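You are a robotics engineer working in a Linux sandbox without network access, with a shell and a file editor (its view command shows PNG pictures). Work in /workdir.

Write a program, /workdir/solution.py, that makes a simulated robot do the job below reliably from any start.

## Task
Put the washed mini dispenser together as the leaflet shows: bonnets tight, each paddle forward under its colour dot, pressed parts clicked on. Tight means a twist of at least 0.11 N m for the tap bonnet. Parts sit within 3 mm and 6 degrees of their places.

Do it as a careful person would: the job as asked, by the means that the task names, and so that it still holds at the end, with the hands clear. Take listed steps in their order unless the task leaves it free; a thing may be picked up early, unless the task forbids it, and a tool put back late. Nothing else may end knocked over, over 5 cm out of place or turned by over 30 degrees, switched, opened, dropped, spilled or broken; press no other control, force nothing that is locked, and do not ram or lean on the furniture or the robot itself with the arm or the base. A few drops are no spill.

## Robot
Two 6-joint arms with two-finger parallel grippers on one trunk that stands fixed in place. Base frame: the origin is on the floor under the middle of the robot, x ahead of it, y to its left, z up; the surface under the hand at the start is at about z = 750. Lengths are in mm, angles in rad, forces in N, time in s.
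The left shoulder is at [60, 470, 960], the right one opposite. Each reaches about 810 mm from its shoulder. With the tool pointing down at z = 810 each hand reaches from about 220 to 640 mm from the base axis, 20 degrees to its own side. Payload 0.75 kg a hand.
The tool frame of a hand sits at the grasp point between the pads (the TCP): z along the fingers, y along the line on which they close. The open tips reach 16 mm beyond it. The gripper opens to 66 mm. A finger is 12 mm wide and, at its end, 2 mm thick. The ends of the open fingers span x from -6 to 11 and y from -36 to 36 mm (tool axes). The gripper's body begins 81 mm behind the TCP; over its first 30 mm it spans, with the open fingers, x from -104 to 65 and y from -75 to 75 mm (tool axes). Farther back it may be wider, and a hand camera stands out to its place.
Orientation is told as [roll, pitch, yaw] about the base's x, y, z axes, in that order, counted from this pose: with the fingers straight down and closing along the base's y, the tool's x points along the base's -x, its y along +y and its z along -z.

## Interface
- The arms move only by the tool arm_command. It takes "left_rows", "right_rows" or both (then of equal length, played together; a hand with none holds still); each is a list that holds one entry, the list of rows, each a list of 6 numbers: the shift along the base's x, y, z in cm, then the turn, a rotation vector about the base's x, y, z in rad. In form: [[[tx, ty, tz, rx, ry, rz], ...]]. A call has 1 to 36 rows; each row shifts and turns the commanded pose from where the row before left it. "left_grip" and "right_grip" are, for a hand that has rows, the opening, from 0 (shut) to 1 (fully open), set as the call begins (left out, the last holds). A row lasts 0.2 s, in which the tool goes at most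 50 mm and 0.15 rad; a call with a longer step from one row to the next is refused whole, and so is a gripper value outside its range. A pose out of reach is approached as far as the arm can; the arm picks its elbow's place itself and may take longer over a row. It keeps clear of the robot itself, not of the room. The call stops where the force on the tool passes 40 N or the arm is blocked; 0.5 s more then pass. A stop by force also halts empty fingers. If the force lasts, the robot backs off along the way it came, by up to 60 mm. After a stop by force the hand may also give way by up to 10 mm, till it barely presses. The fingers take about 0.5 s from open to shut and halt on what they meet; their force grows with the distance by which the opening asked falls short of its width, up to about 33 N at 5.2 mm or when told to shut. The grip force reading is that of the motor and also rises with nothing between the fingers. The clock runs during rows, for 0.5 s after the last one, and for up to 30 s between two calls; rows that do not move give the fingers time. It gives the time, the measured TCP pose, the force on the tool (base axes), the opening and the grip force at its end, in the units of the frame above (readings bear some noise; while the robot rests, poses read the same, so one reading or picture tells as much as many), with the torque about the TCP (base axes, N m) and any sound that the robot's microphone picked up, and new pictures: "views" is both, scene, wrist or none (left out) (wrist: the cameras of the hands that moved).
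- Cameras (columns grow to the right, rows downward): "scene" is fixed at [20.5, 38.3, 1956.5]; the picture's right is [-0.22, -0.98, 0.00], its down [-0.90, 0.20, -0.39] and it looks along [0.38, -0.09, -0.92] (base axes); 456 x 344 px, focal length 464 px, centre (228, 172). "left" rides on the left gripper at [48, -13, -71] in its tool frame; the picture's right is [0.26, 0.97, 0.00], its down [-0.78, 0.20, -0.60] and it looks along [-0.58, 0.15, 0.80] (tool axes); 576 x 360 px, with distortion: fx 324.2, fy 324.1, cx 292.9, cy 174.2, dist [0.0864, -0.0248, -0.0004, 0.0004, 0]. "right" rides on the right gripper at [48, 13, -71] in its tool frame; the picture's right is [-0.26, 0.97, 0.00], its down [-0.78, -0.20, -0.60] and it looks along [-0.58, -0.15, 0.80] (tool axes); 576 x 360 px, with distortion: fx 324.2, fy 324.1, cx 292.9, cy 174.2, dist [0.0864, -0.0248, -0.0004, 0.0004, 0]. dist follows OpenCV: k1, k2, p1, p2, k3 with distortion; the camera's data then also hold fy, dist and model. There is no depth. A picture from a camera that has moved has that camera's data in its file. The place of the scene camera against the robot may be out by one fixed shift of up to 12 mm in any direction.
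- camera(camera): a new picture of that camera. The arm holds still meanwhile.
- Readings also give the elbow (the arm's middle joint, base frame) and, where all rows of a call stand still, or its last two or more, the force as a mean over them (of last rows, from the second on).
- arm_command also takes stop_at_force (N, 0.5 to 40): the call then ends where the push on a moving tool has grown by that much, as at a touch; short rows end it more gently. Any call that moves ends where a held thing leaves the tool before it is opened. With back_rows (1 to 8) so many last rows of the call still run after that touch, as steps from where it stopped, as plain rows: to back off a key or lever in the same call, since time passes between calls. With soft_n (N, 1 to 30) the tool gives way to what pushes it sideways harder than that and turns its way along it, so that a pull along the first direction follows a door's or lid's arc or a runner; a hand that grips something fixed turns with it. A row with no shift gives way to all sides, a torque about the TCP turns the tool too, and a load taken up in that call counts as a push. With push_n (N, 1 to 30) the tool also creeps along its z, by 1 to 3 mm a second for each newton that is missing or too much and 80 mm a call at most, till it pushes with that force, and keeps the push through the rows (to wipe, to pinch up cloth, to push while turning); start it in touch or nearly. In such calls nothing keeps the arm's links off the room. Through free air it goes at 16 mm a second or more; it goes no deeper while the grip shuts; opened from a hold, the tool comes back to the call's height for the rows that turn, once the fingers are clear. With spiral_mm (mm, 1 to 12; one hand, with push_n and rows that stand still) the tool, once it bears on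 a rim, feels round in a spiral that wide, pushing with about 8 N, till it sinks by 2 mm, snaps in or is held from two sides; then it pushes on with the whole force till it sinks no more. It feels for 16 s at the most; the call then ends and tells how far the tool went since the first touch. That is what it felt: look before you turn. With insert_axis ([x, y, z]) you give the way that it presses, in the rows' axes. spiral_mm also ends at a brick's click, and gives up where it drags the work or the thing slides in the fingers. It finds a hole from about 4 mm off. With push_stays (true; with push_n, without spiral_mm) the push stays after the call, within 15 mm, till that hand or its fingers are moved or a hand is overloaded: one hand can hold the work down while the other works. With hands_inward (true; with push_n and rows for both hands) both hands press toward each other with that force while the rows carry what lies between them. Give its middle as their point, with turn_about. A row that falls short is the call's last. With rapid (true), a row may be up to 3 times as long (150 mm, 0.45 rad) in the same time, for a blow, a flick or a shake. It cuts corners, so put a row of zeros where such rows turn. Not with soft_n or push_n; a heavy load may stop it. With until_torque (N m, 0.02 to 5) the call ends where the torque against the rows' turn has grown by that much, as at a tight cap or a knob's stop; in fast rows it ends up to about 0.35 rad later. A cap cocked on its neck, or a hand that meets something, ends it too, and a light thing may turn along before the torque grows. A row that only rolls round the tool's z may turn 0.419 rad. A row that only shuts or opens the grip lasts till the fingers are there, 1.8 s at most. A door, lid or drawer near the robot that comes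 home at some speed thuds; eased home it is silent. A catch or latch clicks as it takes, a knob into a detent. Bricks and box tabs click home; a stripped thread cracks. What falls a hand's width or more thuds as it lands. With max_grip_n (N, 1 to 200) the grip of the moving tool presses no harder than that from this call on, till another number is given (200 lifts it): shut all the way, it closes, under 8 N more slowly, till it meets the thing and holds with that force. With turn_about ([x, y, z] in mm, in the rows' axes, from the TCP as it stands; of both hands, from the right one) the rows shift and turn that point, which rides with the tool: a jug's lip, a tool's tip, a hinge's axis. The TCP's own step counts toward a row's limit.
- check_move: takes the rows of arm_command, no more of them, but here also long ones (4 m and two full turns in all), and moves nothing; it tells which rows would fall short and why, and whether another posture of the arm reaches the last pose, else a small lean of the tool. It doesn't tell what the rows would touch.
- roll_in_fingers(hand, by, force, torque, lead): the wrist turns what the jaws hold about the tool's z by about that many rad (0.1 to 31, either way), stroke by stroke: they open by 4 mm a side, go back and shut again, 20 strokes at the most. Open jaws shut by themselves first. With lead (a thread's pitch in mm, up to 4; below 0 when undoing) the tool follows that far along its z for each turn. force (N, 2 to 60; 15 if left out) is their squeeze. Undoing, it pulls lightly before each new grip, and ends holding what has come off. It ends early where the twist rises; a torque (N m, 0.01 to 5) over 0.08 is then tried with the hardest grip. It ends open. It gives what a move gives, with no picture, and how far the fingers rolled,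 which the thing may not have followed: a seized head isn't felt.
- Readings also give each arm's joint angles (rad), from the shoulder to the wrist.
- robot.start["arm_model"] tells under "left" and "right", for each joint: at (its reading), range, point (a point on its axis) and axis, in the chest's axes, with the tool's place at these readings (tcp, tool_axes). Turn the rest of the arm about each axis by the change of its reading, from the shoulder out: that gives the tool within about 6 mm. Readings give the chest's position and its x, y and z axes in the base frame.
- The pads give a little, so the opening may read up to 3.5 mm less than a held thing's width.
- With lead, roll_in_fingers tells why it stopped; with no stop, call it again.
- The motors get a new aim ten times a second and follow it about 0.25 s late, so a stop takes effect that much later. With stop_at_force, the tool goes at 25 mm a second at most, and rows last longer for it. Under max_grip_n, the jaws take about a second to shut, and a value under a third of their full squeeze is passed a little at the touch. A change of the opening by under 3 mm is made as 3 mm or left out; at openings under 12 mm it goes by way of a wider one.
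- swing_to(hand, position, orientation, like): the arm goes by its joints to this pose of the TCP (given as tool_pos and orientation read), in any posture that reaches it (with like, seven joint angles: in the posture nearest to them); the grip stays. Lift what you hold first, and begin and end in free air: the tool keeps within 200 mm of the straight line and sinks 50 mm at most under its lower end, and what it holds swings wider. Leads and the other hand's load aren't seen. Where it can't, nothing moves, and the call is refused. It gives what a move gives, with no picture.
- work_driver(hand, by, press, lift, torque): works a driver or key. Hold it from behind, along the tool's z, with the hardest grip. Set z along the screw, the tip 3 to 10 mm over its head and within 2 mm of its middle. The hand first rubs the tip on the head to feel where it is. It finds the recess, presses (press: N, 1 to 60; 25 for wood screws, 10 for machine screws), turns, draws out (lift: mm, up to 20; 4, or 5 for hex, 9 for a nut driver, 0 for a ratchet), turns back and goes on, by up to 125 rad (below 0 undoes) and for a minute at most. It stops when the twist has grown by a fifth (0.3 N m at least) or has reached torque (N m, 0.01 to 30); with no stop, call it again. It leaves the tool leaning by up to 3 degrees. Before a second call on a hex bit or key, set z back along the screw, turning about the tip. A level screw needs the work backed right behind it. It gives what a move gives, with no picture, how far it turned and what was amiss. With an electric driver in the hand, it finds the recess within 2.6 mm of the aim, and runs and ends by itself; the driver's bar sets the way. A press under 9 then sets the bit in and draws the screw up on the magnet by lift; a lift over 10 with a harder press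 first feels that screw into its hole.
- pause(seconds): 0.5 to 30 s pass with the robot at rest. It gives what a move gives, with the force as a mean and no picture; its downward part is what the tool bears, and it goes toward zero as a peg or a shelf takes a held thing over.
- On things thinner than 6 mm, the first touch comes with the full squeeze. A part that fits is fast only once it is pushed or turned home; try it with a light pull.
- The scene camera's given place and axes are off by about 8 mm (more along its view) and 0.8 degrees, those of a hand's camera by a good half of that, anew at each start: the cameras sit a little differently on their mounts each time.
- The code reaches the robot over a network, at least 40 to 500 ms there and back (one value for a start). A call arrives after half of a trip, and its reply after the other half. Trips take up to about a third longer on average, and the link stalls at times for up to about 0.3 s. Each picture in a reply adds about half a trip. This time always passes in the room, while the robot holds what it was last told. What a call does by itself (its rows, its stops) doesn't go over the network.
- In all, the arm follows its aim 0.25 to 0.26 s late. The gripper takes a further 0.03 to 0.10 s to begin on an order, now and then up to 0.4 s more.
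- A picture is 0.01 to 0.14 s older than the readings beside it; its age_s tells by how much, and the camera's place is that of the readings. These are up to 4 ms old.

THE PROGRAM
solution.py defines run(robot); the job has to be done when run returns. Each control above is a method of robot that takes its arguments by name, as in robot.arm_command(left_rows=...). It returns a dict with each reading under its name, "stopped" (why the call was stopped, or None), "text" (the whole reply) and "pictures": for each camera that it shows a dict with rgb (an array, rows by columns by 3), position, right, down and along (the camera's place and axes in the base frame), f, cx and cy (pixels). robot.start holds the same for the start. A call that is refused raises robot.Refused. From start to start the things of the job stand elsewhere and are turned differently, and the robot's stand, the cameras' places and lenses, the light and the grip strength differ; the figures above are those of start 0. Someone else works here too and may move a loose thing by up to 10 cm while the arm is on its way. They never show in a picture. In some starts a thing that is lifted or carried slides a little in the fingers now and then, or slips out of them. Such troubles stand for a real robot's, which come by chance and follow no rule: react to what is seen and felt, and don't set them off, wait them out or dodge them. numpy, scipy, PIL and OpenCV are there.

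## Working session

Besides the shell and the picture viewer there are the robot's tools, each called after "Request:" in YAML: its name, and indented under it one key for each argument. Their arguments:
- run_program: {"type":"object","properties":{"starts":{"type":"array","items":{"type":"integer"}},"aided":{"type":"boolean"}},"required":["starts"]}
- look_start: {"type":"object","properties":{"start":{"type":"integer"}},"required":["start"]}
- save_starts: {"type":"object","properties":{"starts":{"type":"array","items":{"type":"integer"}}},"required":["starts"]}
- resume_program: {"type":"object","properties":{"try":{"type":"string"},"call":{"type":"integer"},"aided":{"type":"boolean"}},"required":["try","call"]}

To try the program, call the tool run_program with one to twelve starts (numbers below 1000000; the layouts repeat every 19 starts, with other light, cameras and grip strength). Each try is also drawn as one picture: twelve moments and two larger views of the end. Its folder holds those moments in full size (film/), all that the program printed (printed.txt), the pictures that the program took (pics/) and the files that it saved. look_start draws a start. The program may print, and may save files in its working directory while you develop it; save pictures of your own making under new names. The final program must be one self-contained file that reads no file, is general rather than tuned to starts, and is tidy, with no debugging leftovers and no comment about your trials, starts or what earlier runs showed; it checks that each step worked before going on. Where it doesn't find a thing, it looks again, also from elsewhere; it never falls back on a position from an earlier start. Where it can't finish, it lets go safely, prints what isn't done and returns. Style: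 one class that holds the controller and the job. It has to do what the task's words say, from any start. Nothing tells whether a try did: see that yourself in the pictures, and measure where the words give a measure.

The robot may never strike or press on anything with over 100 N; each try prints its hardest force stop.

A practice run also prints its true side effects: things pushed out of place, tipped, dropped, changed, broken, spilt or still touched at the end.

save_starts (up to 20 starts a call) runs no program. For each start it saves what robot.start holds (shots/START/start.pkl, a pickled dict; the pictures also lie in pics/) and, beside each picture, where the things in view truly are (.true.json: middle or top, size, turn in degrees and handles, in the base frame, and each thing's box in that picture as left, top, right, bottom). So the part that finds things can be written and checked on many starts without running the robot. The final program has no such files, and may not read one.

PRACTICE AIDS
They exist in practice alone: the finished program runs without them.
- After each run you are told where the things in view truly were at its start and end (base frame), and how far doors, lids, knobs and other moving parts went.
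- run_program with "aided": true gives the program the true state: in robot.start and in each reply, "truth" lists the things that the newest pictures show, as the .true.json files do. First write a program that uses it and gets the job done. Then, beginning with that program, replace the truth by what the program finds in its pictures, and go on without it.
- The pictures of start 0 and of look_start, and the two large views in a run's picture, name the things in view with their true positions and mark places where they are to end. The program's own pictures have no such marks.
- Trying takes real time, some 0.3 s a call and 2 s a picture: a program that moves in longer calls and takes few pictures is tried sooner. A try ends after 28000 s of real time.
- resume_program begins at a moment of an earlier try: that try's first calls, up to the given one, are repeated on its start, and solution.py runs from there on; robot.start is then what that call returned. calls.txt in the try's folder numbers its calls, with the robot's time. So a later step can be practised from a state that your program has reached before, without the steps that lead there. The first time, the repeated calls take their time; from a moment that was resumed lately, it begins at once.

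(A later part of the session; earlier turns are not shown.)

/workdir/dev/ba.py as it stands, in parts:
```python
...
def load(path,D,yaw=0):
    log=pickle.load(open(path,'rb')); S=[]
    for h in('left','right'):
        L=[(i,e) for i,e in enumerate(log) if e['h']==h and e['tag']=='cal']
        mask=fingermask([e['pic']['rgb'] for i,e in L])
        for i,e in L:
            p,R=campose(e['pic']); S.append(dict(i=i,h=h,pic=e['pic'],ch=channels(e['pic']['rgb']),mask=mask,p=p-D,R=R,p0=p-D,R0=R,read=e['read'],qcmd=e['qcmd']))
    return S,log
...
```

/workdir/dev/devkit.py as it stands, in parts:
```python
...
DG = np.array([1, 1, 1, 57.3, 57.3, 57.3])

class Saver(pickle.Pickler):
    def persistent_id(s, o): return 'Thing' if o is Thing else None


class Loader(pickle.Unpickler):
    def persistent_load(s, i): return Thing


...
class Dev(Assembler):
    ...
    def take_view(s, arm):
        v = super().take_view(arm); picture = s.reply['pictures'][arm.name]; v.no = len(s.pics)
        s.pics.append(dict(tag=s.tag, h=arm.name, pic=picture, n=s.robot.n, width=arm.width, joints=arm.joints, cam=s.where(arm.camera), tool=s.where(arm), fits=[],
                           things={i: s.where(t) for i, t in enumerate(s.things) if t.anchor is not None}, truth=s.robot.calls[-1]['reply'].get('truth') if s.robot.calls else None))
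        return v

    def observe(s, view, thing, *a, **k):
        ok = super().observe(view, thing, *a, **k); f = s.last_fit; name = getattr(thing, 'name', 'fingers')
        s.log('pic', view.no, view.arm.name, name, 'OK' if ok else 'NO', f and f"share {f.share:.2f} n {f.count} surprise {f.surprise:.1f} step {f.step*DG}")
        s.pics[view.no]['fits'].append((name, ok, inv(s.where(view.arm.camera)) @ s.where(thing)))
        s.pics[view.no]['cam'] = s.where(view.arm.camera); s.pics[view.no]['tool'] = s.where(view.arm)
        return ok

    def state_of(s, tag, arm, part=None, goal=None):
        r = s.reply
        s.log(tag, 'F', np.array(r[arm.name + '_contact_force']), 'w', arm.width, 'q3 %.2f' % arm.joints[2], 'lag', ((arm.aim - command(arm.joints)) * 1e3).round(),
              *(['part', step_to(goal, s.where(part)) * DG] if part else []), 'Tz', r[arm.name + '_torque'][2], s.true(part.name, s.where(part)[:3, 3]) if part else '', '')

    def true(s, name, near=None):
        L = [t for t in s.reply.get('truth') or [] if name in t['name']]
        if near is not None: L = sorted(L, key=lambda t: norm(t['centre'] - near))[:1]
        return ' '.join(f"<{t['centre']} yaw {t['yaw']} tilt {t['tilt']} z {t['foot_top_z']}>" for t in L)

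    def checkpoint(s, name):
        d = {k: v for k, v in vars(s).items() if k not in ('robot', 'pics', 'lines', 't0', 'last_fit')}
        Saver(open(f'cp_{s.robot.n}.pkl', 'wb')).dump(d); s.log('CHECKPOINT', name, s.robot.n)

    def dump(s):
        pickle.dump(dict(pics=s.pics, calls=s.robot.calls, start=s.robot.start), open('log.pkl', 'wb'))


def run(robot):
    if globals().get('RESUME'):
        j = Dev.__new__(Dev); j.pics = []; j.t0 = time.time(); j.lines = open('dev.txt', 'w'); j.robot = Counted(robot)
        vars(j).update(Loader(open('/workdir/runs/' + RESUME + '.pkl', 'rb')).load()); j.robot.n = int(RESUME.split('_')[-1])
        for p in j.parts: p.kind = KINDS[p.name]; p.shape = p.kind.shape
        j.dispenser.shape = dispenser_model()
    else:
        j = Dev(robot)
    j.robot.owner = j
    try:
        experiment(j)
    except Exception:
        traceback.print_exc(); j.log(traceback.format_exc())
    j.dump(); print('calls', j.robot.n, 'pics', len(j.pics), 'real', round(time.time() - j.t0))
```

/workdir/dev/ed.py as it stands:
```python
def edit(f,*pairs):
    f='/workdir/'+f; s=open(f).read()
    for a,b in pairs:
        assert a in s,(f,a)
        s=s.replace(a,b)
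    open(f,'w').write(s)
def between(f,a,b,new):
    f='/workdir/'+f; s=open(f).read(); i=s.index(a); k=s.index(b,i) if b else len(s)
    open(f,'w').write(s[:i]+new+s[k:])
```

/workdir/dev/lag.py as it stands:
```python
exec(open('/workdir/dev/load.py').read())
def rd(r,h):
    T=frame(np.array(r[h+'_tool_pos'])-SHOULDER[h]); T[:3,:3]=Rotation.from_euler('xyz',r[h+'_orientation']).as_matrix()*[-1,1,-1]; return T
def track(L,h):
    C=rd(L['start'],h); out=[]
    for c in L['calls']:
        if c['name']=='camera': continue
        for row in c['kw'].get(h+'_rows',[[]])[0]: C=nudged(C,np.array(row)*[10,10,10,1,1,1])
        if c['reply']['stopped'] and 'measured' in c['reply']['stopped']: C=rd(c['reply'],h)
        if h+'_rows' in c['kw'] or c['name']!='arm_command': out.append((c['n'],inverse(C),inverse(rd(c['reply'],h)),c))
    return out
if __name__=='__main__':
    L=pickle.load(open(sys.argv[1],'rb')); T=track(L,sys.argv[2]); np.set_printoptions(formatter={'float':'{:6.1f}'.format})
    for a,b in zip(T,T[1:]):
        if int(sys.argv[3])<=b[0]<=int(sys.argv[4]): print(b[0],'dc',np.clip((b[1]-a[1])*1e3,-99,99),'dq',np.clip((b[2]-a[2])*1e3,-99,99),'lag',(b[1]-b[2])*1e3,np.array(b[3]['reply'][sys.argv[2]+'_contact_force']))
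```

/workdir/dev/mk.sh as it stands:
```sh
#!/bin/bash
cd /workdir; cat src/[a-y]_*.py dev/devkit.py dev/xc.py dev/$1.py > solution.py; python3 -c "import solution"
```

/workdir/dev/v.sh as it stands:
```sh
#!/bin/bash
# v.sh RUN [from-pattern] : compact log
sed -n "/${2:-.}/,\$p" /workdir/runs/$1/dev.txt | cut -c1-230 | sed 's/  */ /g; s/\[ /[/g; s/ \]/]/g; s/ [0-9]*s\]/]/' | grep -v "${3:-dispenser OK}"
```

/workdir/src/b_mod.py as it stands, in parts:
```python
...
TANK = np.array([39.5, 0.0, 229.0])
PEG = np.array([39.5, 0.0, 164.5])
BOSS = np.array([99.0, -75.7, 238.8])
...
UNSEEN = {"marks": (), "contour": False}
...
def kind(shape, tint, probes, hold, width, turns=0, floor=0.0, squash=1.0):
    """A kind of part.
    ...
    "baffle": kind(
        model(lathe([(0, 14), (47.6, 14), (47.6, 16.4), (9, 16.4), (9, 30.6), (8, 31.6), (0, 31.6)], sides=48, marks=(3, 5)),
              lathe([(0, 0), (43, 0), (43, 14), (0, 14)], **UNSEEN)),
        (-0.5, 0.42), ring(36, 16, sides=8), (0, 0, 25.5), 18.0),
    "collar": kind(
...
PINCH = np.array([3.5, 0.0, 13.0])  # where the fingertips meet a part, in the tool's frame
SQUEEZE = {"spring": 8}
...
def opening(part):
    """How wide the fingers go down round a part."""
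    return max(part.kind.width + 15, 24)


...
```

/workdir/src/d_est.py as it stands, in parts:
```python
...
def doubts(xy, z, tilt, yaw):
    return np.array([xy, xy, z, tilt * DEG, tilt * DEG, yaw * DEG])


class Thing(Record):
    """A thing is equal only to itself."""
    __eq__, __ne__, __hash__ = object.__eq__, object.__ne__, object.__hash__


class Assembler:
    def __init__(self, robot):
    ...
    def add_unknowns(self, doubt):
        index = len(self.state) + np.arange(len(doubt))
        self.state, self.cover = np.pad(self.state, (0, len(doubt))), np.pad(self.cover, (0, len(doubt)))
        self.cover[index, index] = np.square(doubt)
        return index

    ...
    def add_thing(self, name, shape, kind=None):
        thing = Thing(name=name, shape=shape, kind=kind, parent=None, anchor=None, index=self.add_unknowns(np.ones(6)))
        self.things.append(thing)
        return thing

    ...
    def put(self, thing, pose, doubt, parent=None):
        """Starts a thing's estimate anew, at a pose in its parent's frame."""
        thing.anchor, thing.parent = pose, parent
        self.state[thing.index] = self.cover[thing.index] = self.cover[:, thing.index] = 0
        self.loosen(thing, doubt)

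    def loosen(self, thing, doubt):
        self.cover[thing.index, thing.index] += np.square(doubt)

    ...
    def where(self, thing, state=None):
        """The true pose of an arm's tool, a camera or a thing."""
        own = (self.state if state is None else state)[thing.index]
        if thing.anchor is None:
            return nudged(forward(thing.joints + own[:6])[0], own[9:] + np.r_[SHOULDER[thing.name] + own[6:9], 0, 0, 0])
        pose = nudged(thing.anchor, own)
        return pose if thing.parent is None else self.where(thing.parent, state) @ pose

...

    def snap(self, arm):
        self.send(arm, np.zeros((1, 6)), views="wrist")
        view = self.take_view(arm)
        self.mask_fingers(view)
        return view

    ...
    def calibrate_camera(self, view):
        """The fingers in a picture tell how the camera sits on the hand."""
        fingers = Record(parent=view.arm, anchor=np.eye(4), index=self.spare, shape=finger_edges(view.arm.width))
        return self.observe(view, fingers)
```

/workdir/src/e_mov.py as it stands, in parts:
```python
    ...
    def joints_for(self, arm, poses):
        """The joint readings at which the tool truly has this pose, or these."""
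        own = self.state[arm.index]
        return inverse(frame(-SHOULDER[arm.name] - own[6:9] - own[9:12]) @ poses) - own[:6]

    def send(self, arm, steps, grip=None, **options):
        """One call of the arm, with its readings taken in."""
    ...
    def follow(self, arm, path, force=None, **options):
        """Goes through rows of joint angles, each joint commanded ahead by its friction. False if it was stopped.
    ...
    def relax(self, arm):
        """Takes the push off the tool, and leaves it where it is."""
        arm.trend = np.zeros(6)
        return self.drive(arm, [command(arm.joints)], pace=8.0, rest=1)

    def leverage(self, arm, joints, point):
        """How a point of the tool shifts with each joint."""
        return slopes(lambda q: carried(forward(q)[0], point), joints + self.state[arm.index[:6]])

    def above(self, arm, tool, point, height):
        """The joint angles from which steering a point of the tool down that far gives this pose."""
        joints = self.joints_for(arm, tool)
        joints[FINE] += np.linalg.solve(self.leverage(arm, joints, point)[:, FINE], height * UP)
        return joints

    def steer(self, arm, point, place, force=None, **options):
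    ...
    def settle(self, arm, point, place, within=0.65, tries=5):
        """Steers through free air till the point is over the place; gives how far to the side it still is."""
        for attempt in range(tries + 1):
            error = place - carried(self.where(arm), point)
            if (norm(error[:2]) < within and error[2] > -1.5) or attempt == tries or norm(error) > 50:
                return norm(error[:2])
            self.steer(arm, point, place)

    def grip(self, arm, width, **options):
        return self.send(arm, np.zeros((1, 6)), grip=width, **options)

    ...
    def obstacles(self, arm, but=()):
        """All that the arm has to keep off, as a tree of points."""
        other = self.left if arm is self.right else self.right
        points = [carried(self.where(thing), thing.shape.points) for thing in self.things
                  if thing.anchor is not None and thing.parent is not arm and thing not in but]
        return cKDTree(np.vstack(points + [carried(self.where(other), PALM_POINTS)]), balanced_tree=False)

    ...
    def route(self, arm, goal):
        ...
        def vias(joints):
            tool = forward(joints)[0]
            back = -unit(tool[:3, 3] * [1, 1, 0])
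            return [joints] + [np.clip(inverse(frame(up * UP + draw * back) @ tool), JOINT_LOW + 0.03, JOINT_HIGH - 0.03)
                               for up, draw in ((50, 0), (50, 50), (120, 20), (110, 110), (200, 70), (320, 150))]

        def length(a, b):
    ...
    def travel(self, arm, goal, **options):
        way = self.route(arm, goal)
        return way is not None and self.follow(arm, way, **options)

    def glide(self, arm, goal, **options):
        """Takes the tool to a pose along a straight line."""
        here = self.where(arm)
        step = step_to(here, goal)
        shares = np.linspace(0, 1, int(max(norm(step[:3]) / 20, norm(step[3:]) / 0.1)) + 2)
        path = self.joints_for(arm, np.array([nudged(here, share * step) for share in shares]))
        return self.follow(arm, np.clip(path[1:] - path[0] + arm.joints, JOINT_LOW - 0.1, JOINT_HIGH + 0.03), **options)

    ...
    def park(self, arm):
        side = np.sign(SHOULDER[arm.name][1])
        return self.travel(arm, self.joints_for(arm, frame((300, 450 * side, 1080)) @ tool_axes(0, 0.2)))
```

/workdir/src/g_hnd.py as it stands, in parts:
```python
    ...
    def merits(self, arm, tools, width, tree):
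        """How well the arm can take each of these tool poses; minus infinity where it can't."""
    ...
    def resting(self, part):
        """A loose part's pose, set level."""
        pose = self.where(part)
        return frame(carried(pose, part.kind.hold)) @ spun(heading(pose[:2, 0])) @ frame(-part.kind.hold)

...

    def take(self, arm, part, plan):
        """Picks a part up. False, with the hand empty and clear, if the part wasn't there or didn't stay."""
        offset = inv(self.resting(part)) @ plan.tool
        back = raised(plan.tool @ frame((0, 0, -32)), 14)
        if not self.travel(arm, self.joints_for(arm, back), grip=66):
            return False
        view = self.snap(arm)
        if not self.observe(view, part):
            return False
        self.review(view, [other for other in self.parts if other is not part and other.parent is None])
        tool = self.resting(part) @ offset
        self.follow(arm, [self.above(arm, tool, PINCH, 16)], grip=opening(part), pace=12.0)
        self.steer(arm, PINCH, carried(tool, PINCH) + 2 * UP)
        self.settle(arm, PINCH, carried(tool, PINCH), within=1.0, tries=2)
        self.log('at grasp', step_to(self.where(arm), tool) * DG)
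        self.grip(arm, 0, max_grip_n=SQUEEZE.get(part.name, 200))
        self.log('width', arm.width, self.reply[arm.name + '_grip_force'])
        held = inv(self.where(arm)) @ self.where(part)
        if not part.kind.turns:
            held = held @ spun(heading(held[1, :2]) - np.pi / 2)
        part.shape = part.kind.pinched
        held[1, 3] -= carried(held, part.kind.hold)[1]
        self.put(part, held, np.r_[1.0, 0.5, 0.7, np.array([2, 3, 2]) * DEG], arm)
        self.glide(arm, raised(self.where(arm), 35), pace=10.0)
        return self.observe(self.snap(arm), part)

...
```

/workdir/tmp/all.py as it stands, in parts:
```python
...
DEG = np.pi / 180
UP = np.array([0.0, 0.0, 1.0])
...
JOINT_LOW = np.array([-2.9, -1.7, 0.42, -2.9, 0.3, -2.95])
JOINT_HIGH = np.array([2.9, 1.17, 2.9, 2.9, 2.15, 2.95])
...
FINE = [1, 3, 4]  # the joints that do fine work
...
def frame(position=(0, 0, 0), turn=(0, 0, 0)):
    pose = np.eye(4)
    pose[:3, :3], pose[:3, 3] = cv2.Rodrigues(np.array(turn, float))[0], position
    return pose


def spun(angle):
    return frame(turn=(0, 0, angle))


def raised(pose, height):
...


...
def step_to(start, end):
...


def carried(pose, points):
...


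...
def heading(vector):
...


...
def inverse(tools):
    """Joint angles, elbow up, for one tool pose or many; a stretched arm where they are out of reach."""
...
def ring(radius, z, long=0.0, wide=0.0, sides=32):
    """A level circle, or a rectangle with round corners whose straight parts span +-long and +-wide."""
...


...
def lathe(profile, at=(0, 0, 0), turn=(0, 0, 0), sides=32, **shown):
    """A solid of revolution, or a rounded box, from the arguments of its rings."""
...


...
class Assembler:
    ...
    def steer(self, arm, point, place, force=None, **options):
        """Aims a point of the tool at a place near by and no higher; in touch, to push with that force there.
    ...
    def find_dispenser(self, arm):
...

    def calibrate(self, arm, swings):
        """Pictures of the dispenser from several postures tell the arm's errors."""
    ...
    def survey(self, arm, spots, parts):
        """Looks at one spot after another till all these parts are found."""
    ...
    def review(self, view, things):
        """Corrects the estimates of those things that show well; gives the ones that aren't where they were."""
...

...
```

```bash
cd /workdir && dev/v.sh 019_start0
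```

```text
[166] plan 6.559401440744798 [-0.1 0.35 2.13 0.05 0.68 -0.03] 0.0
[168] pic 0 right blue paddle OK share 0.93 n 96 surprise 1.9 step [0.77 0.48 0.75 -0.35 1.18 0.16]
[172] at grasp [-0.04 -0.12 -0.11 -0.52 0.42 0.61]
[173] width 16.8 33.1
[175] pic 1 right blue paddle OK share 0.90 n 122 surprise 1.4 step [-0.21 -0.43 0.69 0.66 -0.59 -1.41]
[175] take True
[177] pic 2 right blue paddle OK share 0.90 n 123 surprise 0.9 step [0.02 -0.02 0.2 0.09 0.02 0.03]
[177] seen F [-8.5 -7.8 -3.3] w 17.0 q3 1.28 lag [2. 19. -6. -2. -2. -2.] part [-0.58 -0.62 39.32 1.88 -2.3 -0.21] Tz 0.02 <[390.0, -140.0, 986.0] yaw -89.0 tilt 5 z [973.0, 999.0]> 
[178] lower F [0. 0.2 2.] w 17.0 q3 1.29 lag [0. 21. 2. 0. 3. -6.] part [-0.29 -0.33 24.08 1.1 -1.38 -0.19] Tz 0.05 <[390.0, -139.0, 971.0] yaw -89.0 tilt 4 z [959.0, 983.0]> 
[179] steered F [-0.5 -1.6 3.4] w 17.0 q3 1.29 lag [-0. 20. 1. 0. 2. 0.] part [0.2 0.12 19.3 0.85 -1.06 -0.19] Tz 0.03 <[391.0, -139.0, 966.0] yaw -89.0 tilt 4 z [954.0, 978.0]> 
[180] pic 3 right blue paddle OK share 0.89 n 122 surprise 0.5 step [0. -0.01 0.09 0.06 -0.01 -0.01]
[180] seen F [-0.8 -0.4 2.1] w 17.0 q3 1.29 lag [-0. 20. 1. 0. 2. 0.] part [0.19 0.08 18.98 0.79 -1.11 -0.17] Tz 0.01 <[391.0, -139.0, 966.0] yaw -89.0 tilt 4 z [954.0, 978.0]> 
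[181] settle F [-0.1 1.6 3.9] w 17.0 q3 1.29 lag [-0. 23. -1. 0. 3. 0.] part [0.62 0.47 18.48 0.92 -1.22 -0.16] Tz -0.03 <[392.0, -138.0, 966.0] yaw -89.0 tilt 4 z [954.0, 978.0]> 
[182] settle F [-6.4 -4.9 -1.7] w 17.0 q3 1.29 lag [0. 18. 1. -0. 2. -0.] part [0.13 0.03 16.63 0.63 -0.85 -0.17] Tz 0.04 <[391.0, -139.0, 963.0] yaw -89.0 tilt 3 z [951.0, 975.0]> 
[182] CHECKPOINT over 182
[183] down 10 0 F [-5.2 -5.2 -1.3] w 17.0 q3 1.29 lag [0. 20. 0. 0. -1. 0.] part [-0.1 -0.17 10.84 0.15 -0.28 -0.18] Tz -0.01 <[391.0, -139.0, 958.0] yaw -89.0 tilt 3 z [946.0, 969.0]> 
[184] down 6 3 F [-6.3 -5. -1.7] w 17.0 q3 1.29 lag [-2. 15. 5. 0. -6. -0.] part [-1.56 -0.17 1.27 -0.79 0.81 -0.08] Tz 0.0 <[390.0, -139.0, 949.0] yaw -89.0 tilt 1 z [938.0, 960.0]> 
[185] down 4 6 F [-1.2 -0.9 9.9] w 17.0 q3 1.29 lag [0. 28. 4. -4. -1. -0.] part [-0.86 0.16 -1.2 -0.83 0.79 -0.06] Tz 0.0 <[390.0, -139.0, 947.0] yaw -89.0 tilt 1 z [936.0, 958.0]> 
[186] down 2 10 F [-1.1 -1.3 13.1] w 17.0 q3 1.29 lag [-0. 41. 10. -2. 2. -2.] part [-0.41 -0.03 -1.17 -0.86 0.68 -0.16] Tz 0.04 <[390.0, -139.0, 947.0] yaw -89.0 tilt 0 z [937.0, 957.0]> 
[187] down 0 14 F [1.5 0.9 17.5] w 17.0 q3 1.29 lag [-0. 49. 14. 1. 1. -0.] part [-0.41 -0.03 -1.17 -0.86 0.68 -0.16] Tz 0.04 <[390.0, -139.0, 947.0] yaw -89.0 tilt 0 z [937.0, 957.0]> 
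[188] >> heard: snap
[188] down 0 18 F [1.5 0.9 21.8] w 17.0 q3 1.29 lag [-0. 55. 18. 1. 0. -2.] part [-0.62 -0.21 -2.13 -0.96 0.82 -0.28] Tz -0.01 <[390.0, -139.0, 946.0] yaw -89.0 tilt 0 z [936.0, 956.0]> 
[189] down 0 22 F [-3.5 -3.9 22.6] w 17.0 q3 1.29 lag [-2. 65. 20. 3. -4. -2.] part [-1.2 -0.02 -2.72 -1.07 0.79 -0.27] Tz -0.01 <[390.0, -139.0, 946.0] yaw -89.0 tilt 0 z [936.0, 956.0]> 
[190] down 0 26 F [2. 1.7 27.5] w 17.0 q3 1.29 lag [2. 74. 25. -4. -1. -0.] part [-0.1 -0.32 -2.98 -0.95 0.67 -0.38] Tz 0.0 <[390.0, -139.0, 946.0] yaw -89.0 tilt 0 z [936.0, 956.0]> 
[191] pic 4 right blue paddle NO share 0.39 n 122 surprise 1.1 step [-0. 0.03 0.11 -0. -0.08 -0.09]
[192] relaxed F [-3.4 -2.7 -6.8] w 17.0 q3 1.29 lag [-2. -1. 2. 0. -1. -1.] part [-0.77 0.39 -3.45 -0.98 0.73 -0.32] Tz -0.04 <[390.0, -139.0, 946.0] yaw -89.0 tilt 0 z [936.0, 956.0]> 
[196] pic 5 right blue paddle OK share 0.89 n 98 surprise 2.7 step [-0.71 -1.78 -0.77 3.09 -1.76 -1.39]
[196] rest [-1.8 -0.06 -0.73 -1.13 3.62 0.01]
[196] CHECKPOINT on 196
```

```bash
cd /workdir
python3 - <<'E'
import pickle
log=pickle.load(open('runs/019_start0/log.pkl','rb'))
for c in log['calls']:
    if 'heard' in c['reply']['text']: print({k:v for k,v in c['reply'].items() if not k.startswith(('left','right','truth','text','chest'))})
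E
cat dev/load.py | head -60; cat dev/k6.py | head -50
python3 - <<'E'
import json,glob,numpy as np
for s in range(19):
    T=json.load(open(glob.glob(f'/workdir/shots/{s}/pics/*scene.true.json')[0]))
    T=T if isinstance(T,list) else T['things']
    d=[t for t in T if t['name']=='mini dispenser'][0]; c=np.array(d.get('centre',d.get('middle'))); a=np.radians(d['yaw']+90)
    R=np.array([[np.cos(a),np.sin(a)],[-np.sin(a),np.cos(a)]])
    print(s,c[:2],d['yaw']+90,' '.join(f"{t['name'].split()[-1][:3]}{tuple((R@(np.array(t['centre'])-c)[:2]).round().astype(int).tolist())}".replace(' ','') for t in T if t['name'].split()[-1] in('baffle','collar','spike','filter','tray','pan','grille')))
print([t for t in T if 'tray' in t['name']])
E
```

```text
{'stopped': None, 't': 479.2, 'heard': 'snap'}
import sys,glob,pickle,time,os
os.environ.setdefault('OMP_NUM_THREADS','1')
sys.path.insert(0,'/workdir/dev')
SRC=''.join(open(f).read() for f in sorted(glob.glob('/workdir/src/[a-y]_*.py')))
open('/workdir/tmp/all.py','w').write(SRC)
exec(compile(SRC,'/workdir/tmp/all.py','exec'))
np.set_printoptions(linewidth=200,suppress=True,precision=2)
DG=np.array([1,1,1,57.3,57.3,57.3])
def overlay(view,items,box=None,scale=2,rot=True,gain=True,dots=True):
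    """items: (shape, pose in camera, blockers)"""
    im=view.rgb.copy()
    if box is None: box=(0,0,576,360)
    x0,y0,x1,y1=[int(v) for v in box]; x0=max(x0,0);y0=max(y0,0)
    im=im[y0:y1,x0:x1]
    if gain: im=255*np.clip(im/np.percentile(im,99.7),0,1)**0.85
    fr=view.free[y0:y1,x0:x1]; im[(fr==0)&(cv2.dilate(fr,np.ones((3,3)))>0)]=(255,160,0)
    im=cv2.resize(im.astype(np.uint8),None,fx=scale,fy=scale,interpolation=cv2.INTER_CUBIC)
    for sh,T,bl in items:
        P,_=outline(view,sh,T,bl,count=900,spacing=max(7/scale,1.2))
        for u in project(view,P): cv2.circle(im,np.int32(((u-[x0,y0]+.5)*scale-.5)*16),13,(255,0,255),-1,cv2.LINE_AA,4)
    return np.ascontiguousarray(im[::-1,::-1]) if rot else im
def zoom(view,sh,T,bl=(),size=380,pad=1.25,show=True):
    u=project(view,carried(T,sh.points)); c=(u.min(0)+u.max(0))/2; h=max((u.max(0)-u.min(0)).max()/2*pad,14)
    return overlay(view,[(sh,T,bl)] if show else [],(*(c-h),*(c+h)),size/(2*h))
def tile(L,cols,out='/workdir/tmp/a.png',labels=None):
    h=max(i.shape[0] for i in L); w=max(i.shape[1] for i in L)
    S=np.zeros(((len(L)+cols-1)//cols*h,cols*w,3),np.uint8)
    for i,im in enumerate(L):
        S[i//cols*h:i//cols*h+im.shape[0],i%cols*w:i%cols*w+im.shape[1]]=im
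        if labels: cv2.putText(S,str(labels[i]),(i%cols*w+4,i//cols*h+16),0,0.5,(255,255,0),1)
    cv2.imwrite(out,S[...,::-1])
exec(open('/workdir/dev/lag.py').read().split("if __name__")[0])
np.set_printoptions(formatter={'float':'{:6.1f}'.format})
L=pickle.load(open(f'/workdir/runs/{sys.argv[1]}/log.pkl','rb'))
if len(sys.argv)>4:
    P=pickle.load(open(f'/workdir/runs/{sys.argv[4]}/log.pkl','rb')); n=L['calls'][0]['n']
    L=dict(start=P['start'],calls=[c for c in P['calls'] if c['n']<n]+L['calls'])
T=track(L,'right'); Q=lambda c: np.delete(c['reply']['right_joint angles'],2)
for a,b in zip(T,T[1:]):
    if int(sys.argv[2])<=b[0]<=int(sys.argv[3]): print(b[0],'dc',np.clip((b[1]-a[1])*1e3,-99,99),'dq',np.clip((Q(b[3])-Q(a[3]))*1e3,-99,99),'lag',(b[1]-Q(b[3]))*1e3,np.array(b[3]['reply']['right_contact_force']),'%.1f'%(b[3]['reply']['t']-a[3]['reply']['t']),len(b[3]['kw'].get('right_rows',[[]])[0]))
print(Q(b[3]))
0 [501. -90.] 0.0 col(-101,250) pan(62,-295) gri(-24,-295) baf(33,462) spi(-106,385) fil(4,375) tra(-46,295)
1 [ 564. -151.] 4.0 col(-87,265) pan(34,-305) gri(-52,-293) baf(53,248) spi(-85,400) fil(24,384) tra(-30,307)
2 [471.   5.] -2.0 col(-130,251) pan(64,-294) gri(-22,-291) baf(98,302) spi(-140,385) fil(-98,365) tra(-44,-291) tra(-76,298)
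3 [466.  -3.] -4.0 col(-134,254) pan(67,-278) gri(-19,-284) baf(11,470) spi(-148,389) fil(-92,384) tra(-41,-286)
4 [ 554. -144.] 1.0 col(-99,253) pan(63,-275) gri(-23,-277) baf(41,239) spi(-100,389) fil(-6,363) tra(-44,-277)
5 [ 468. -156.] 6.0 col(-90,277) pan(16,-282) gri(-70,-273) baf(49,252) spi(-80,412) fil(28,390)
6 [600. -40.] 0.0 col(-100,250) pan(70,-287) gri(-16,-292) baf(40,240) spi(-105,385) fil(5,375) tra(-45,295)
7 [459. -53.] 3.0 col(-58,265) pan(46,-292) gri(-40,-283) baf(82,257) spi(-65,400) fil(6,371) tra(-62,-281) tra(-4,311)
8 [551.  10.] 0.0 col(-101,250) pan(62,-295) gri(-24,-295) baf(71,484) spi(-106,385) fil(4,375) tra(-46,-295)
9 [464. -97.] -1.0 col(-119,254) pan(66,-270) gri(-20,-274) baf(64,407) spi(-129,389) fil(-27,376) tra(-65,301)
10 [459.   1.] 4.0 col(-91,266) pan(34,-285) gri(-52,-281) baf(48,246) spi(-86,401) fil(10,372) tra(-74,-281)
11 [451. -90.] 0.0 col(-103,253) pan(72,-289) gri(-14,-287) baf(75,367) spi(-109,388) fil(1,379) tra(-36,-286)
12 [557.  -5.] 3.0 col(-93,270) pan(41,-283) gri(-45,-278) baf(127,330) spi(-91,405) fil(18,390) tra(-67,-277)
13 [ 510. -156.] -3.0 col(-124,260) pan(68,-276) gri(-18,-280) baf(17,251) spi(-130,395) fil(-87,388) tra(-40,-281)
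14 [550. -90.] 0.0 col(-100,250) pan(74,-289) gri(-12,-284) baf(40,240) spi(-105,385) fil(5,375) tra(-45,295)
15 [ 463. -161.] 5.0 col(-89,280) pan(33,-301) gri(-52,-289) baf(50,258) spi(-82,415) fil(27,395)
16 [451. -40.] 0.0 col(-86,241) pan(67,-289) gri(-18,-287) baf(53,258) spi(-117,372) fil(-57,355) tra(-40,-286) tra(-41,295)
17 [466.   1.] 1.0 col(-109,258) pan(47,-279) gri(-39,-273) baf(33,261) spi(-126,391) fil(-77,383) tra(-61,-272)
18 [500. -40.] 0.0 col(-94,245) pan(59,-301) gri(-27,-308) baf(7,467) spi(-107,379) fil(-15,374) tra(-42,293) tra(-49,-310)
[{'name': 'parts tray', 'centre': [458.0, 253.0, 756.0], 'size': [290.0, 300.0, 12.0], 'yaw': -87.0, 'tilt': 0, 'foot_top_z': [750.0, 762.0], 'box': [55, 182, 197, 327]}, {'name': 'parts tray', 'centre': [451.0, -350.0, 756.0], 'size': [290.0, 300.0, 12.0], 'yaw': -85.0, 'tilt': 0, 'foot_top_z': [750.0, 762.0], 'box': [263, 116, 402, 242]}]
```

```bash
cd /workdir && python3 - <<'E'
import json,glob,numpy as np
for s in range(19):
    T=json.load(open(glob.glob(f'/workdir/shots/{s}/pics/*scene.true.json')[0]))
    T=T if isinstance(T,list) else T['things']
    print(s,[(t['name'].split()[-1],t['centre'],t['tilt'],t['foot_top_z'],t['size']) for t in T if t['name'].split()[-1]=='baffle' or t['tilt']>0])
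E
python3 -c "
import cv2,numpy as np,glob
L=[cv2.resize(cv2.imread(glob.glob(f'/workdir/shots/{s}/pics/*scene.png')[0])[120:344,0:300],None,fx=2,fy=2,interpolation=cv2.INTER_CUBIC) for s in (0,3,8,18,12,9)]
cv2.imwrite('/workdir/tmp/a.png',np.clip(np.vstack([np.hstack(L[:3]),np.hstack(L[3:])])*1.5,0,255).astype(np.uint8))"
```

```text
0 [('baffle', [534.0, 372.0, 770.0], 3, [748.0, 791.0], [96.0, 96.0, 35.0])]
1 [('baffle', [600.0, 100.0, 771.0], 0, [754.0, 789.0], [96.0, 96.0, 35.0])]
2 [('baffle', [579.0, 303.0, 770.0], 3, [749.0, 790.0], [96.0, 96.0, 35.0])]
3 [('baffle', [510.0, 465.0, 770.0], 3, [749.0, 790.0], [96.0, 96.0, 35.0])]
4 [('baffle', [591.0, 96.0, 771.0], 0, [754.0, 789.0], [96.0, 96.0, 35.0])]Traceback (most recent call last):
  File "<stdin>", line 5, in <module>
KeyError: 'tilt'
```

View /workdir/tmp/a.png

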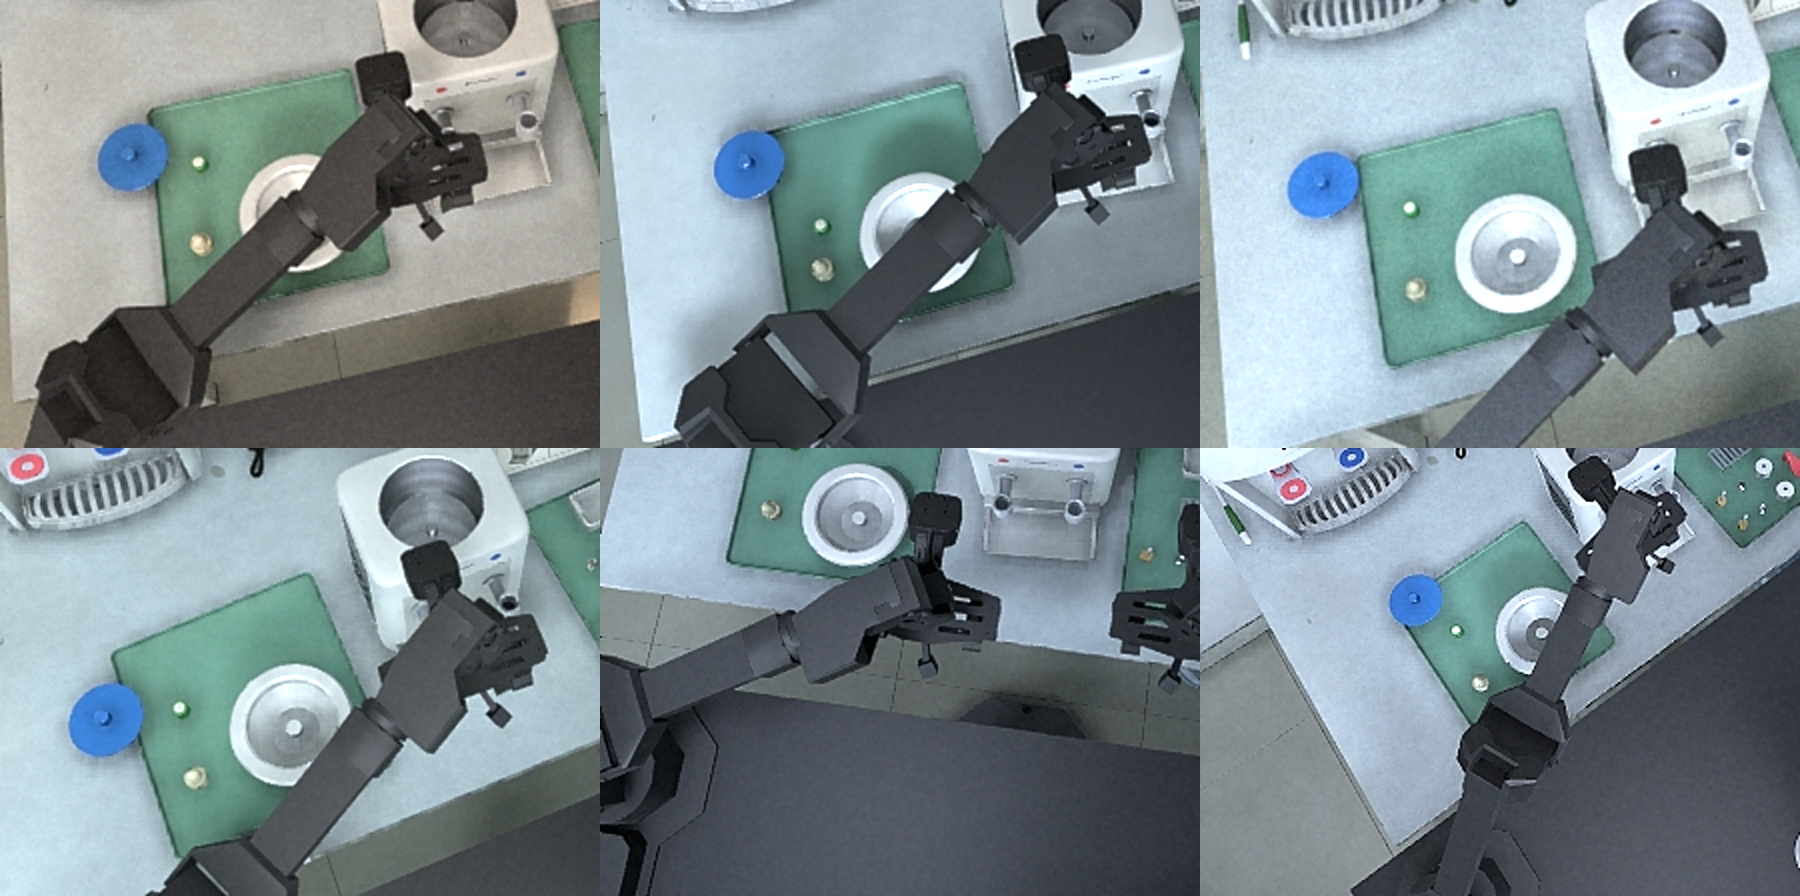

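```bash
cd /workdir && cp -r src src_ctx4 && python3 - <<'E'
exec(open('dev/ed.py').read())
edit('src/b_mod.py',
('''lathe([(0, 14), (47.6, 14), (47.6, 16.4), (9, 16.4), (9, 30.6), (8, 31.6), (0, 31.6)], sides=48, marks=(3, 5)),
              lathe([(0, 0), (43, 0), (43, 14), (0, 14)], **UNSEEN)),
        (-0.5, 0.42), ring(36, 16, sides=8), (0, 0, 25.5), 18.0),''',
'''lathe([(0, 17.4), (47.6, 17.4), (47.6, 19.8), (9, 19.8), (9, 34), (8, 35), (0, 35)], sides=48, marks=(3, 5)),
              lathe([(0, 0), (43, 0), (43, 17.4), (0, 17.4)], **UNSEEN)),
        (-0.5, 0.42), ring(36, 20, sides=8), (0, 0, 26.5), 18.0, floor=-1.0),'''))
edit('src/d_est.py',
('''class Thing(Record):
    """A thing is equal only to itself."""
    __eq__, __ne__, __hash__ = object.__eq__, object.__ne__, object.__hash__


''',''),
('''        thing = Thing(name=name, shape=shape, kind=kind, parent=None, anchor=None, index=self.add_unknowns(np.ones(6)))
''','''        thing = Record(number=len(self.things), name=name, shape=shape, kind=kind, parent=None, anchor=None,
                       index=self.add_unknowns(np.ones(6)))
'''))
edit('src/e_mov.py',
('''        joints = self.joints_for(arm, tool)
        joints[FINE] += np.linalg.solve(self.leverage(arm, joints, point)[:, FINE], height * UP)
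        return joints
''','''        return self.lifted(arm, self.joints_for(arm, tool), point, height)

    def lifted(self, arm, joints, point, height):
        """These joint angles, with a point of the tool taken straight up by the shoulder and the wrist."""
        joints, count = joints.copy(), int(height / 12) + 1
        for _ in range(count):
            joints[FINE] += np.linalg.solve(self.leverage(arm, joints, point)[:, FINE], height / count * UP)
        return joints
'''),
('''            return [joints] + [np.clip(inverse(frame(up * UP + draw * back) @ tool), JOINT_LOW + 0.03, JOINT_HIGH - 0.03)
                               for up, draw in ((50, 0), (50, 50), (120, 20), (110, 110), (200, 70), (320, 150))]
''','''            found = [inverse(frame(up * UP + draw * back) @ tool)
                     for up, draw in ((10, 50), (50, 50), (120, 20), (110, 110), (200, 70), (320, 150))]
            found += [self.lifted(arm, joints, PINCH, height) for height in (40, 90, 140)]
            return [joints, *np.clip(found, JOINT_LOW + 0.03, JOINT_HIGH - 0.03)]
'''))
between('src/g_hnd.py','    def take(self',None,'''    def holds(self, arm, part):
        return -4.5 < arm.width - part.kind.width < 2.5

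    def inspect(self, view, part):
        """Whether the held part shows in the fingers, allowing for ever more slip."""
        for slip in (0.2, 1.0, 3.0):
            before = self.cover.copy()
            self.loosen(part, slip * np.r_[1.5, 0.1, 1.5, np.array([1, 3, 1]) * DEG])
            if self.observe(view, part, least=0.55 if part.name == "spring" else 0.7):
                return True
            self.cover = before
        return False

    def take(self, arm, part, plan):
        """Picks a part up. False, with the hand empty and clear, if the part wasn't there or didn't stay."""
        offset = inv(self.resting(part)) @ plan.tool
        if not self.travel(arm, self.joints_for(arm, raised(plan.tool @ frame((0, 0, -32)), 14)), grip=66):
            return False
        view = self.snap(arm)
        if not self.observe(view, part):
            part.anchor = None
            return False
        self.review(view, [other for other in self.parts if other is not part and other.parent is None])
        tool = self.resting(part) @ offset
        self.follow(arm, [self.above(arm, tool, PINCH, 16)], grip=opening(part), pace=12.0)
        self.steer(arm, PINCH, carried(tool, PINCH) + 2 * UP)
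        self.settle(arm, PINCH, carried(tool, PINCH), within=1.0, tries=2)
        self.log('at grasp', step_to(self.where(arm), tool) * DG)
        self.grip(arm, 0, max_grip_n=SQUEEZE.get(part.name, 200))
        self.log('width', arm.width, self.reply[arm.name + '_grip_force'])
        if not self.holds(arm, part):
            self.withdraw(arm, opening(part))
            part.anchor = None
            return False
        held = inv(self.where(arm)) @ self.where(part)
        if not part.kind.turns:
            held = held @ spun(heading(held[1, :2]) - np.pi / 2)
        part.shape = part.kind.pinched
        held[1, 3] -= carried(held, part.kind.hold)[1]
        self.put(part, held, np.r_[1.0, 0.5, 0.7, np.array([2, 3, 2]) * DEG], arm)
        self.follow(arm, [self.lifted(arm, arm.joints, PINCH, 35)], pace=10.0)
        return self.inspect(self.snap(arm), part)

    def withdraw(self, arm, width):
        """Opens the fingers that far, and draws them up and back."""
        self.grip(arm, width)
        self.glide(arm, raised(self.where(arm) @ frame((0, 0, -15)), 22), pace=10.0)

    def release(self, arm, part, base=None):
        """Lets go of a part where it stands, on the table or on that thing, and has a look at it."""
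        self.relax(arm)
        pose = self.resting(part) if base is None else inv(self.where(base)) @ self.resting(part)
        part.shape = part.kind.shape
        self.put(part, pose, doubts(1.5, 3, 2, 2 if part.kind.turns else 0.1), base)
        self.withdraw(arm, part.kind.width + 14)
        view = self.snap(arm, grip=66)
        self.review(view, [thing for thing in self.things if thing is not part and thing.parent is not None])
        self.observe(view, self.dispenser)
        return self.observe(view, part)

    def foot(self, arm, part):
        """The held part's origin, in the tool's frame."""
        return (inv(self.where(arm)) @ self.where(part))[:3, 3]

    def tool_for(self, arm, part, pose):
        """The tool's pose that gives the held part this pose."""
        return pose @ inv(self.where(part)) @ self.where(arm)

    def best_spin(self, arm, part, pose):
        """Of the turns in which the held part looks the same, the one in which the arm can best set it there; or None."""
        spins = np.array([spun(angle) for angle in np.linspace(0, 2 * np.pi, part.kind.turns or 36, endpoint=False)])
        merit = self.merits(arm, self.tool_for(arm, part, pose @ spins), part.kind.width + 4, self.obstacles(arm))
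        self.log('spin merit', merit.max())
        return spins[merit.argmax()] if merit.max() > -np.inf else None

    def set_down(self, arm, part, pose):
        """Sets the held part on the table."""
        spin = self.best_spin(arm, part, pose)
        if spin is None or not self.travel(arm, self.above(arm, self.tool_for(arm, part, pose @ spin), self.foot(arm, part), 20)):
            return False
        for height, force in ((4, 0), (-3, 2)):
            self.steer(arm, self.foot(arm, part), pose[:3, 3] + height * UP, -force * UP)
            self.state_of('set', arm, part, pose @ spin)
        return self.release(arm, part)

    def bring(self, arm, part, seat):
        """Holds the part just over where it enters its seat."""
        spin = self.best_spin(arm, part, self.place(seat))
        if spin is None:
            return False

        def joints(height):
            tool = self.tool_for(arm, part, raised(self.place(seat) @ spin, seat.entry - 3))
            return self.above(arm, tool, self.foot(arm, part), height)

        def over(height):
            return self.place(seat)[:3, 3] + (seat.entry + height) * UP

        def check():
            view = self.snap(arm)
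            self.review(view, [thing for thing in self.parts if thing.parent not in (None, arm)])
            self.observe(view, self.dispenser)
            return self.inspect(view, part)

        if not (self.travel(arm, joints(28)) and check()):
            return False
        self.state_of('seen', arm, part, self.place(seat) @ spin)
        self.follow(arm, [joints(14)], pace=5.0)
        self.steer(arm, self.foot(arm, part), over(5))
        if not check():
            return False
        self.state_of('seen', arm, part, self.place(seat) @ spin)
        off = self.settle(arm, self.foot(arm, part), over(3))
        self.state_of('settled', arm, part, self.place(seat) @ spin)
        return off < 2

    def place(self, seat):
        return self.where(seat.base) @ seat.pose

    def height(self, part, seat):
        return (inv(self.place(seat)) @ self.where(part))[2, 3]

    def lower(self, arm, part, seat, drop, force):
        """Takes the held part that much farther down to its seat, or pushes it with that force."""
        height = max(self.height(part, seat) - drop, 0)
        self.steer(arm, self.foot(arm, part), self.place(seat)[:3, 3] + height * UP, -force * UP)
        self.state_of(f'lower {drop} {force}', arm, part, self.place(seat))
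''')
edit('src/d_est.py',('''    def snap(self, arm):
        self.send(arm, np.zeros((1, 6)), views="wrist")
''','''    def snap(self, arm, grip=None):
        self.send(arm, np.zeros((1, 6)), grip, views="wrist")
'''))
edit('dev/devkit.py',('''class Saver(pickle.Pickler):
    def persistent_id(s, o): return 'Thing' if o is Thing else None


class Loader(pickle.Unpickler):
    def persistent_load(s, i): return Thing
''','''class Loader(pickle.Unpickler):
    def persistent_load(s, i): return Record
'''),("Saver(open(f'cp_{s.robot.n}.pkl', 'wb')).dump(d)","pickle.dump(d, open(f'cp_{s.robot.n}.pkl', 'wb'))"),
("p.shape = p.kind.shape","p.shape = p.kind.pinched if p.parent in (j.left, j.right) else p.kind.shape"),
("""yaw {t['yaw']} tilt {t['tilt']} z {t['foot_top_z']}>""","""yaw {t.get('yaw')} tilt {t.get('tilt')} z {t.get('foot_top_z')}>"""))
E
cat > dev/xc.py <<'E'
def setup(j, right=True, left=True):
    R, L = j.right, j.left
    for arm in (R, L): j.calibrate_camera(j.take_view(arm))
    j.log('park', j.park(L))
    j.log('find', j.find_dispenser(R), j.where(j.dispenser)[:3, 3])
    j.calibrate(R, [((-30, 0, 200), 250, 55, 15), ((-70, 0, 170), 220, 30, -45), ((-70, 0, 170), 220, 45, 15), ((-70, 0, 150), 230, 60, -30)])
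    D = j.where(j.dispenser); j.put(j.surroundings, D, doubts(.1, .1, .01, .01))
    if right: j.log('survey', j.survey(R, carried(D, [(20, -290, 10), (-120, -230, 10), (-120, -370, 10), (-60, -300, 10), (20, -200, 10), (20, -390, 10)]), j.parts[4:]))
    if left:
        j.park(R)
        j.log('left cal', j.calibrate(L, [((-30, 0, 200), 280, 40, 0), ((-70, 0, 170), 240, 30, 35), ((-70, 0, 170), 250, 50, -10)]))
        j.log('survey', j.survey(L, carried(D, [(-100, 270, 10), (-60, 390, 10), (50, 270, 10), (50, 420, 10), (-130, 400, 10), (120, 330, 10)]), j.parts[:4]))
    for p in j.parts:
        if p.anchor is not None: j.log(p.name, (inv(j.where(j.dispenser)) @ j.where(p))[:3, 3])
    j.checkpoint('surveyed')

def relay(j, part):
    D = j.where(j.dispenser); L = j.left
    spot = D @ frame((-172, np.clip(-D[1, 3], -40, 75), 0))
    plan = j.plan(L, part, j.resting(part), [spot]); j.log('left plan', plan.merit, j.joints_for(L, plan.tool), np.arccos(-plan.tool[2, 2]) / DEG)
    j.park(j.right)
    ok = j.take(L, part, plan); j.log('take', ok); assert part.parent is L
    j.log('set down', j.set_down(L, part, spot), j.true(part.name)); assert part.parent is None
    j.park(L)

def fit(j, part, seat, most=27):
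    R = j.right
    plan = j.plan(R, part, j.resting(part), [j.place(seat)]); j.log('plan', plan.merit, j.joints_for(R, plan.goal @ plan.grasp), np.arccos(-plan.tool[2, 2]) / DEG)
    j.log('take', j.take(R, part, plan)); assert part.parent is R
    j.log('bring', j.bring(R, part, seat))
    j.checkpoint('over')
    for drop, f in ((7, 0), (7, 2), (6, 4), (5, 7), (4, 11), (3, 15), (3, 19), (3, 23), (3, 27)):
        if f > most: break
        j.lower(R, part, seat, drop, f)
        if j.reply.get('heard'): break
    j.log('release', j.release(R, part, seat.base), step_to(j.place(seat), j.where(part)) * DG, j.true(part.name), j.true('disp'))
    j.checkpoint('on ' + part.name)
E
cat > dev/x9.py <<'E'

def experiment(j):
    setup(j, right=False)
    D = j.dispenser; baffle, collar, spike, filt = j.parts[:4]
    for part, seat, most in ((baffle, Record(base=D, pose=frame(PEG - 14 * UP), entry=15), 27), (collar, Record(base=D, pose=frame(TANK - 41 * UP), entry=14), 27),
                       (spike, Record(base=collar, pose=frame(4 * UP), entry=18), 27), (filt, Record(base=D, pose=frame(BOSS - 11 * UP), entry=12), 27)):
        j.tag = part.name
        relay(j, part); j.checkpoint('relayed')
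        fit(j, part, seat, most)
E
dev/mk.sh x9
```

```text
(no output)
```

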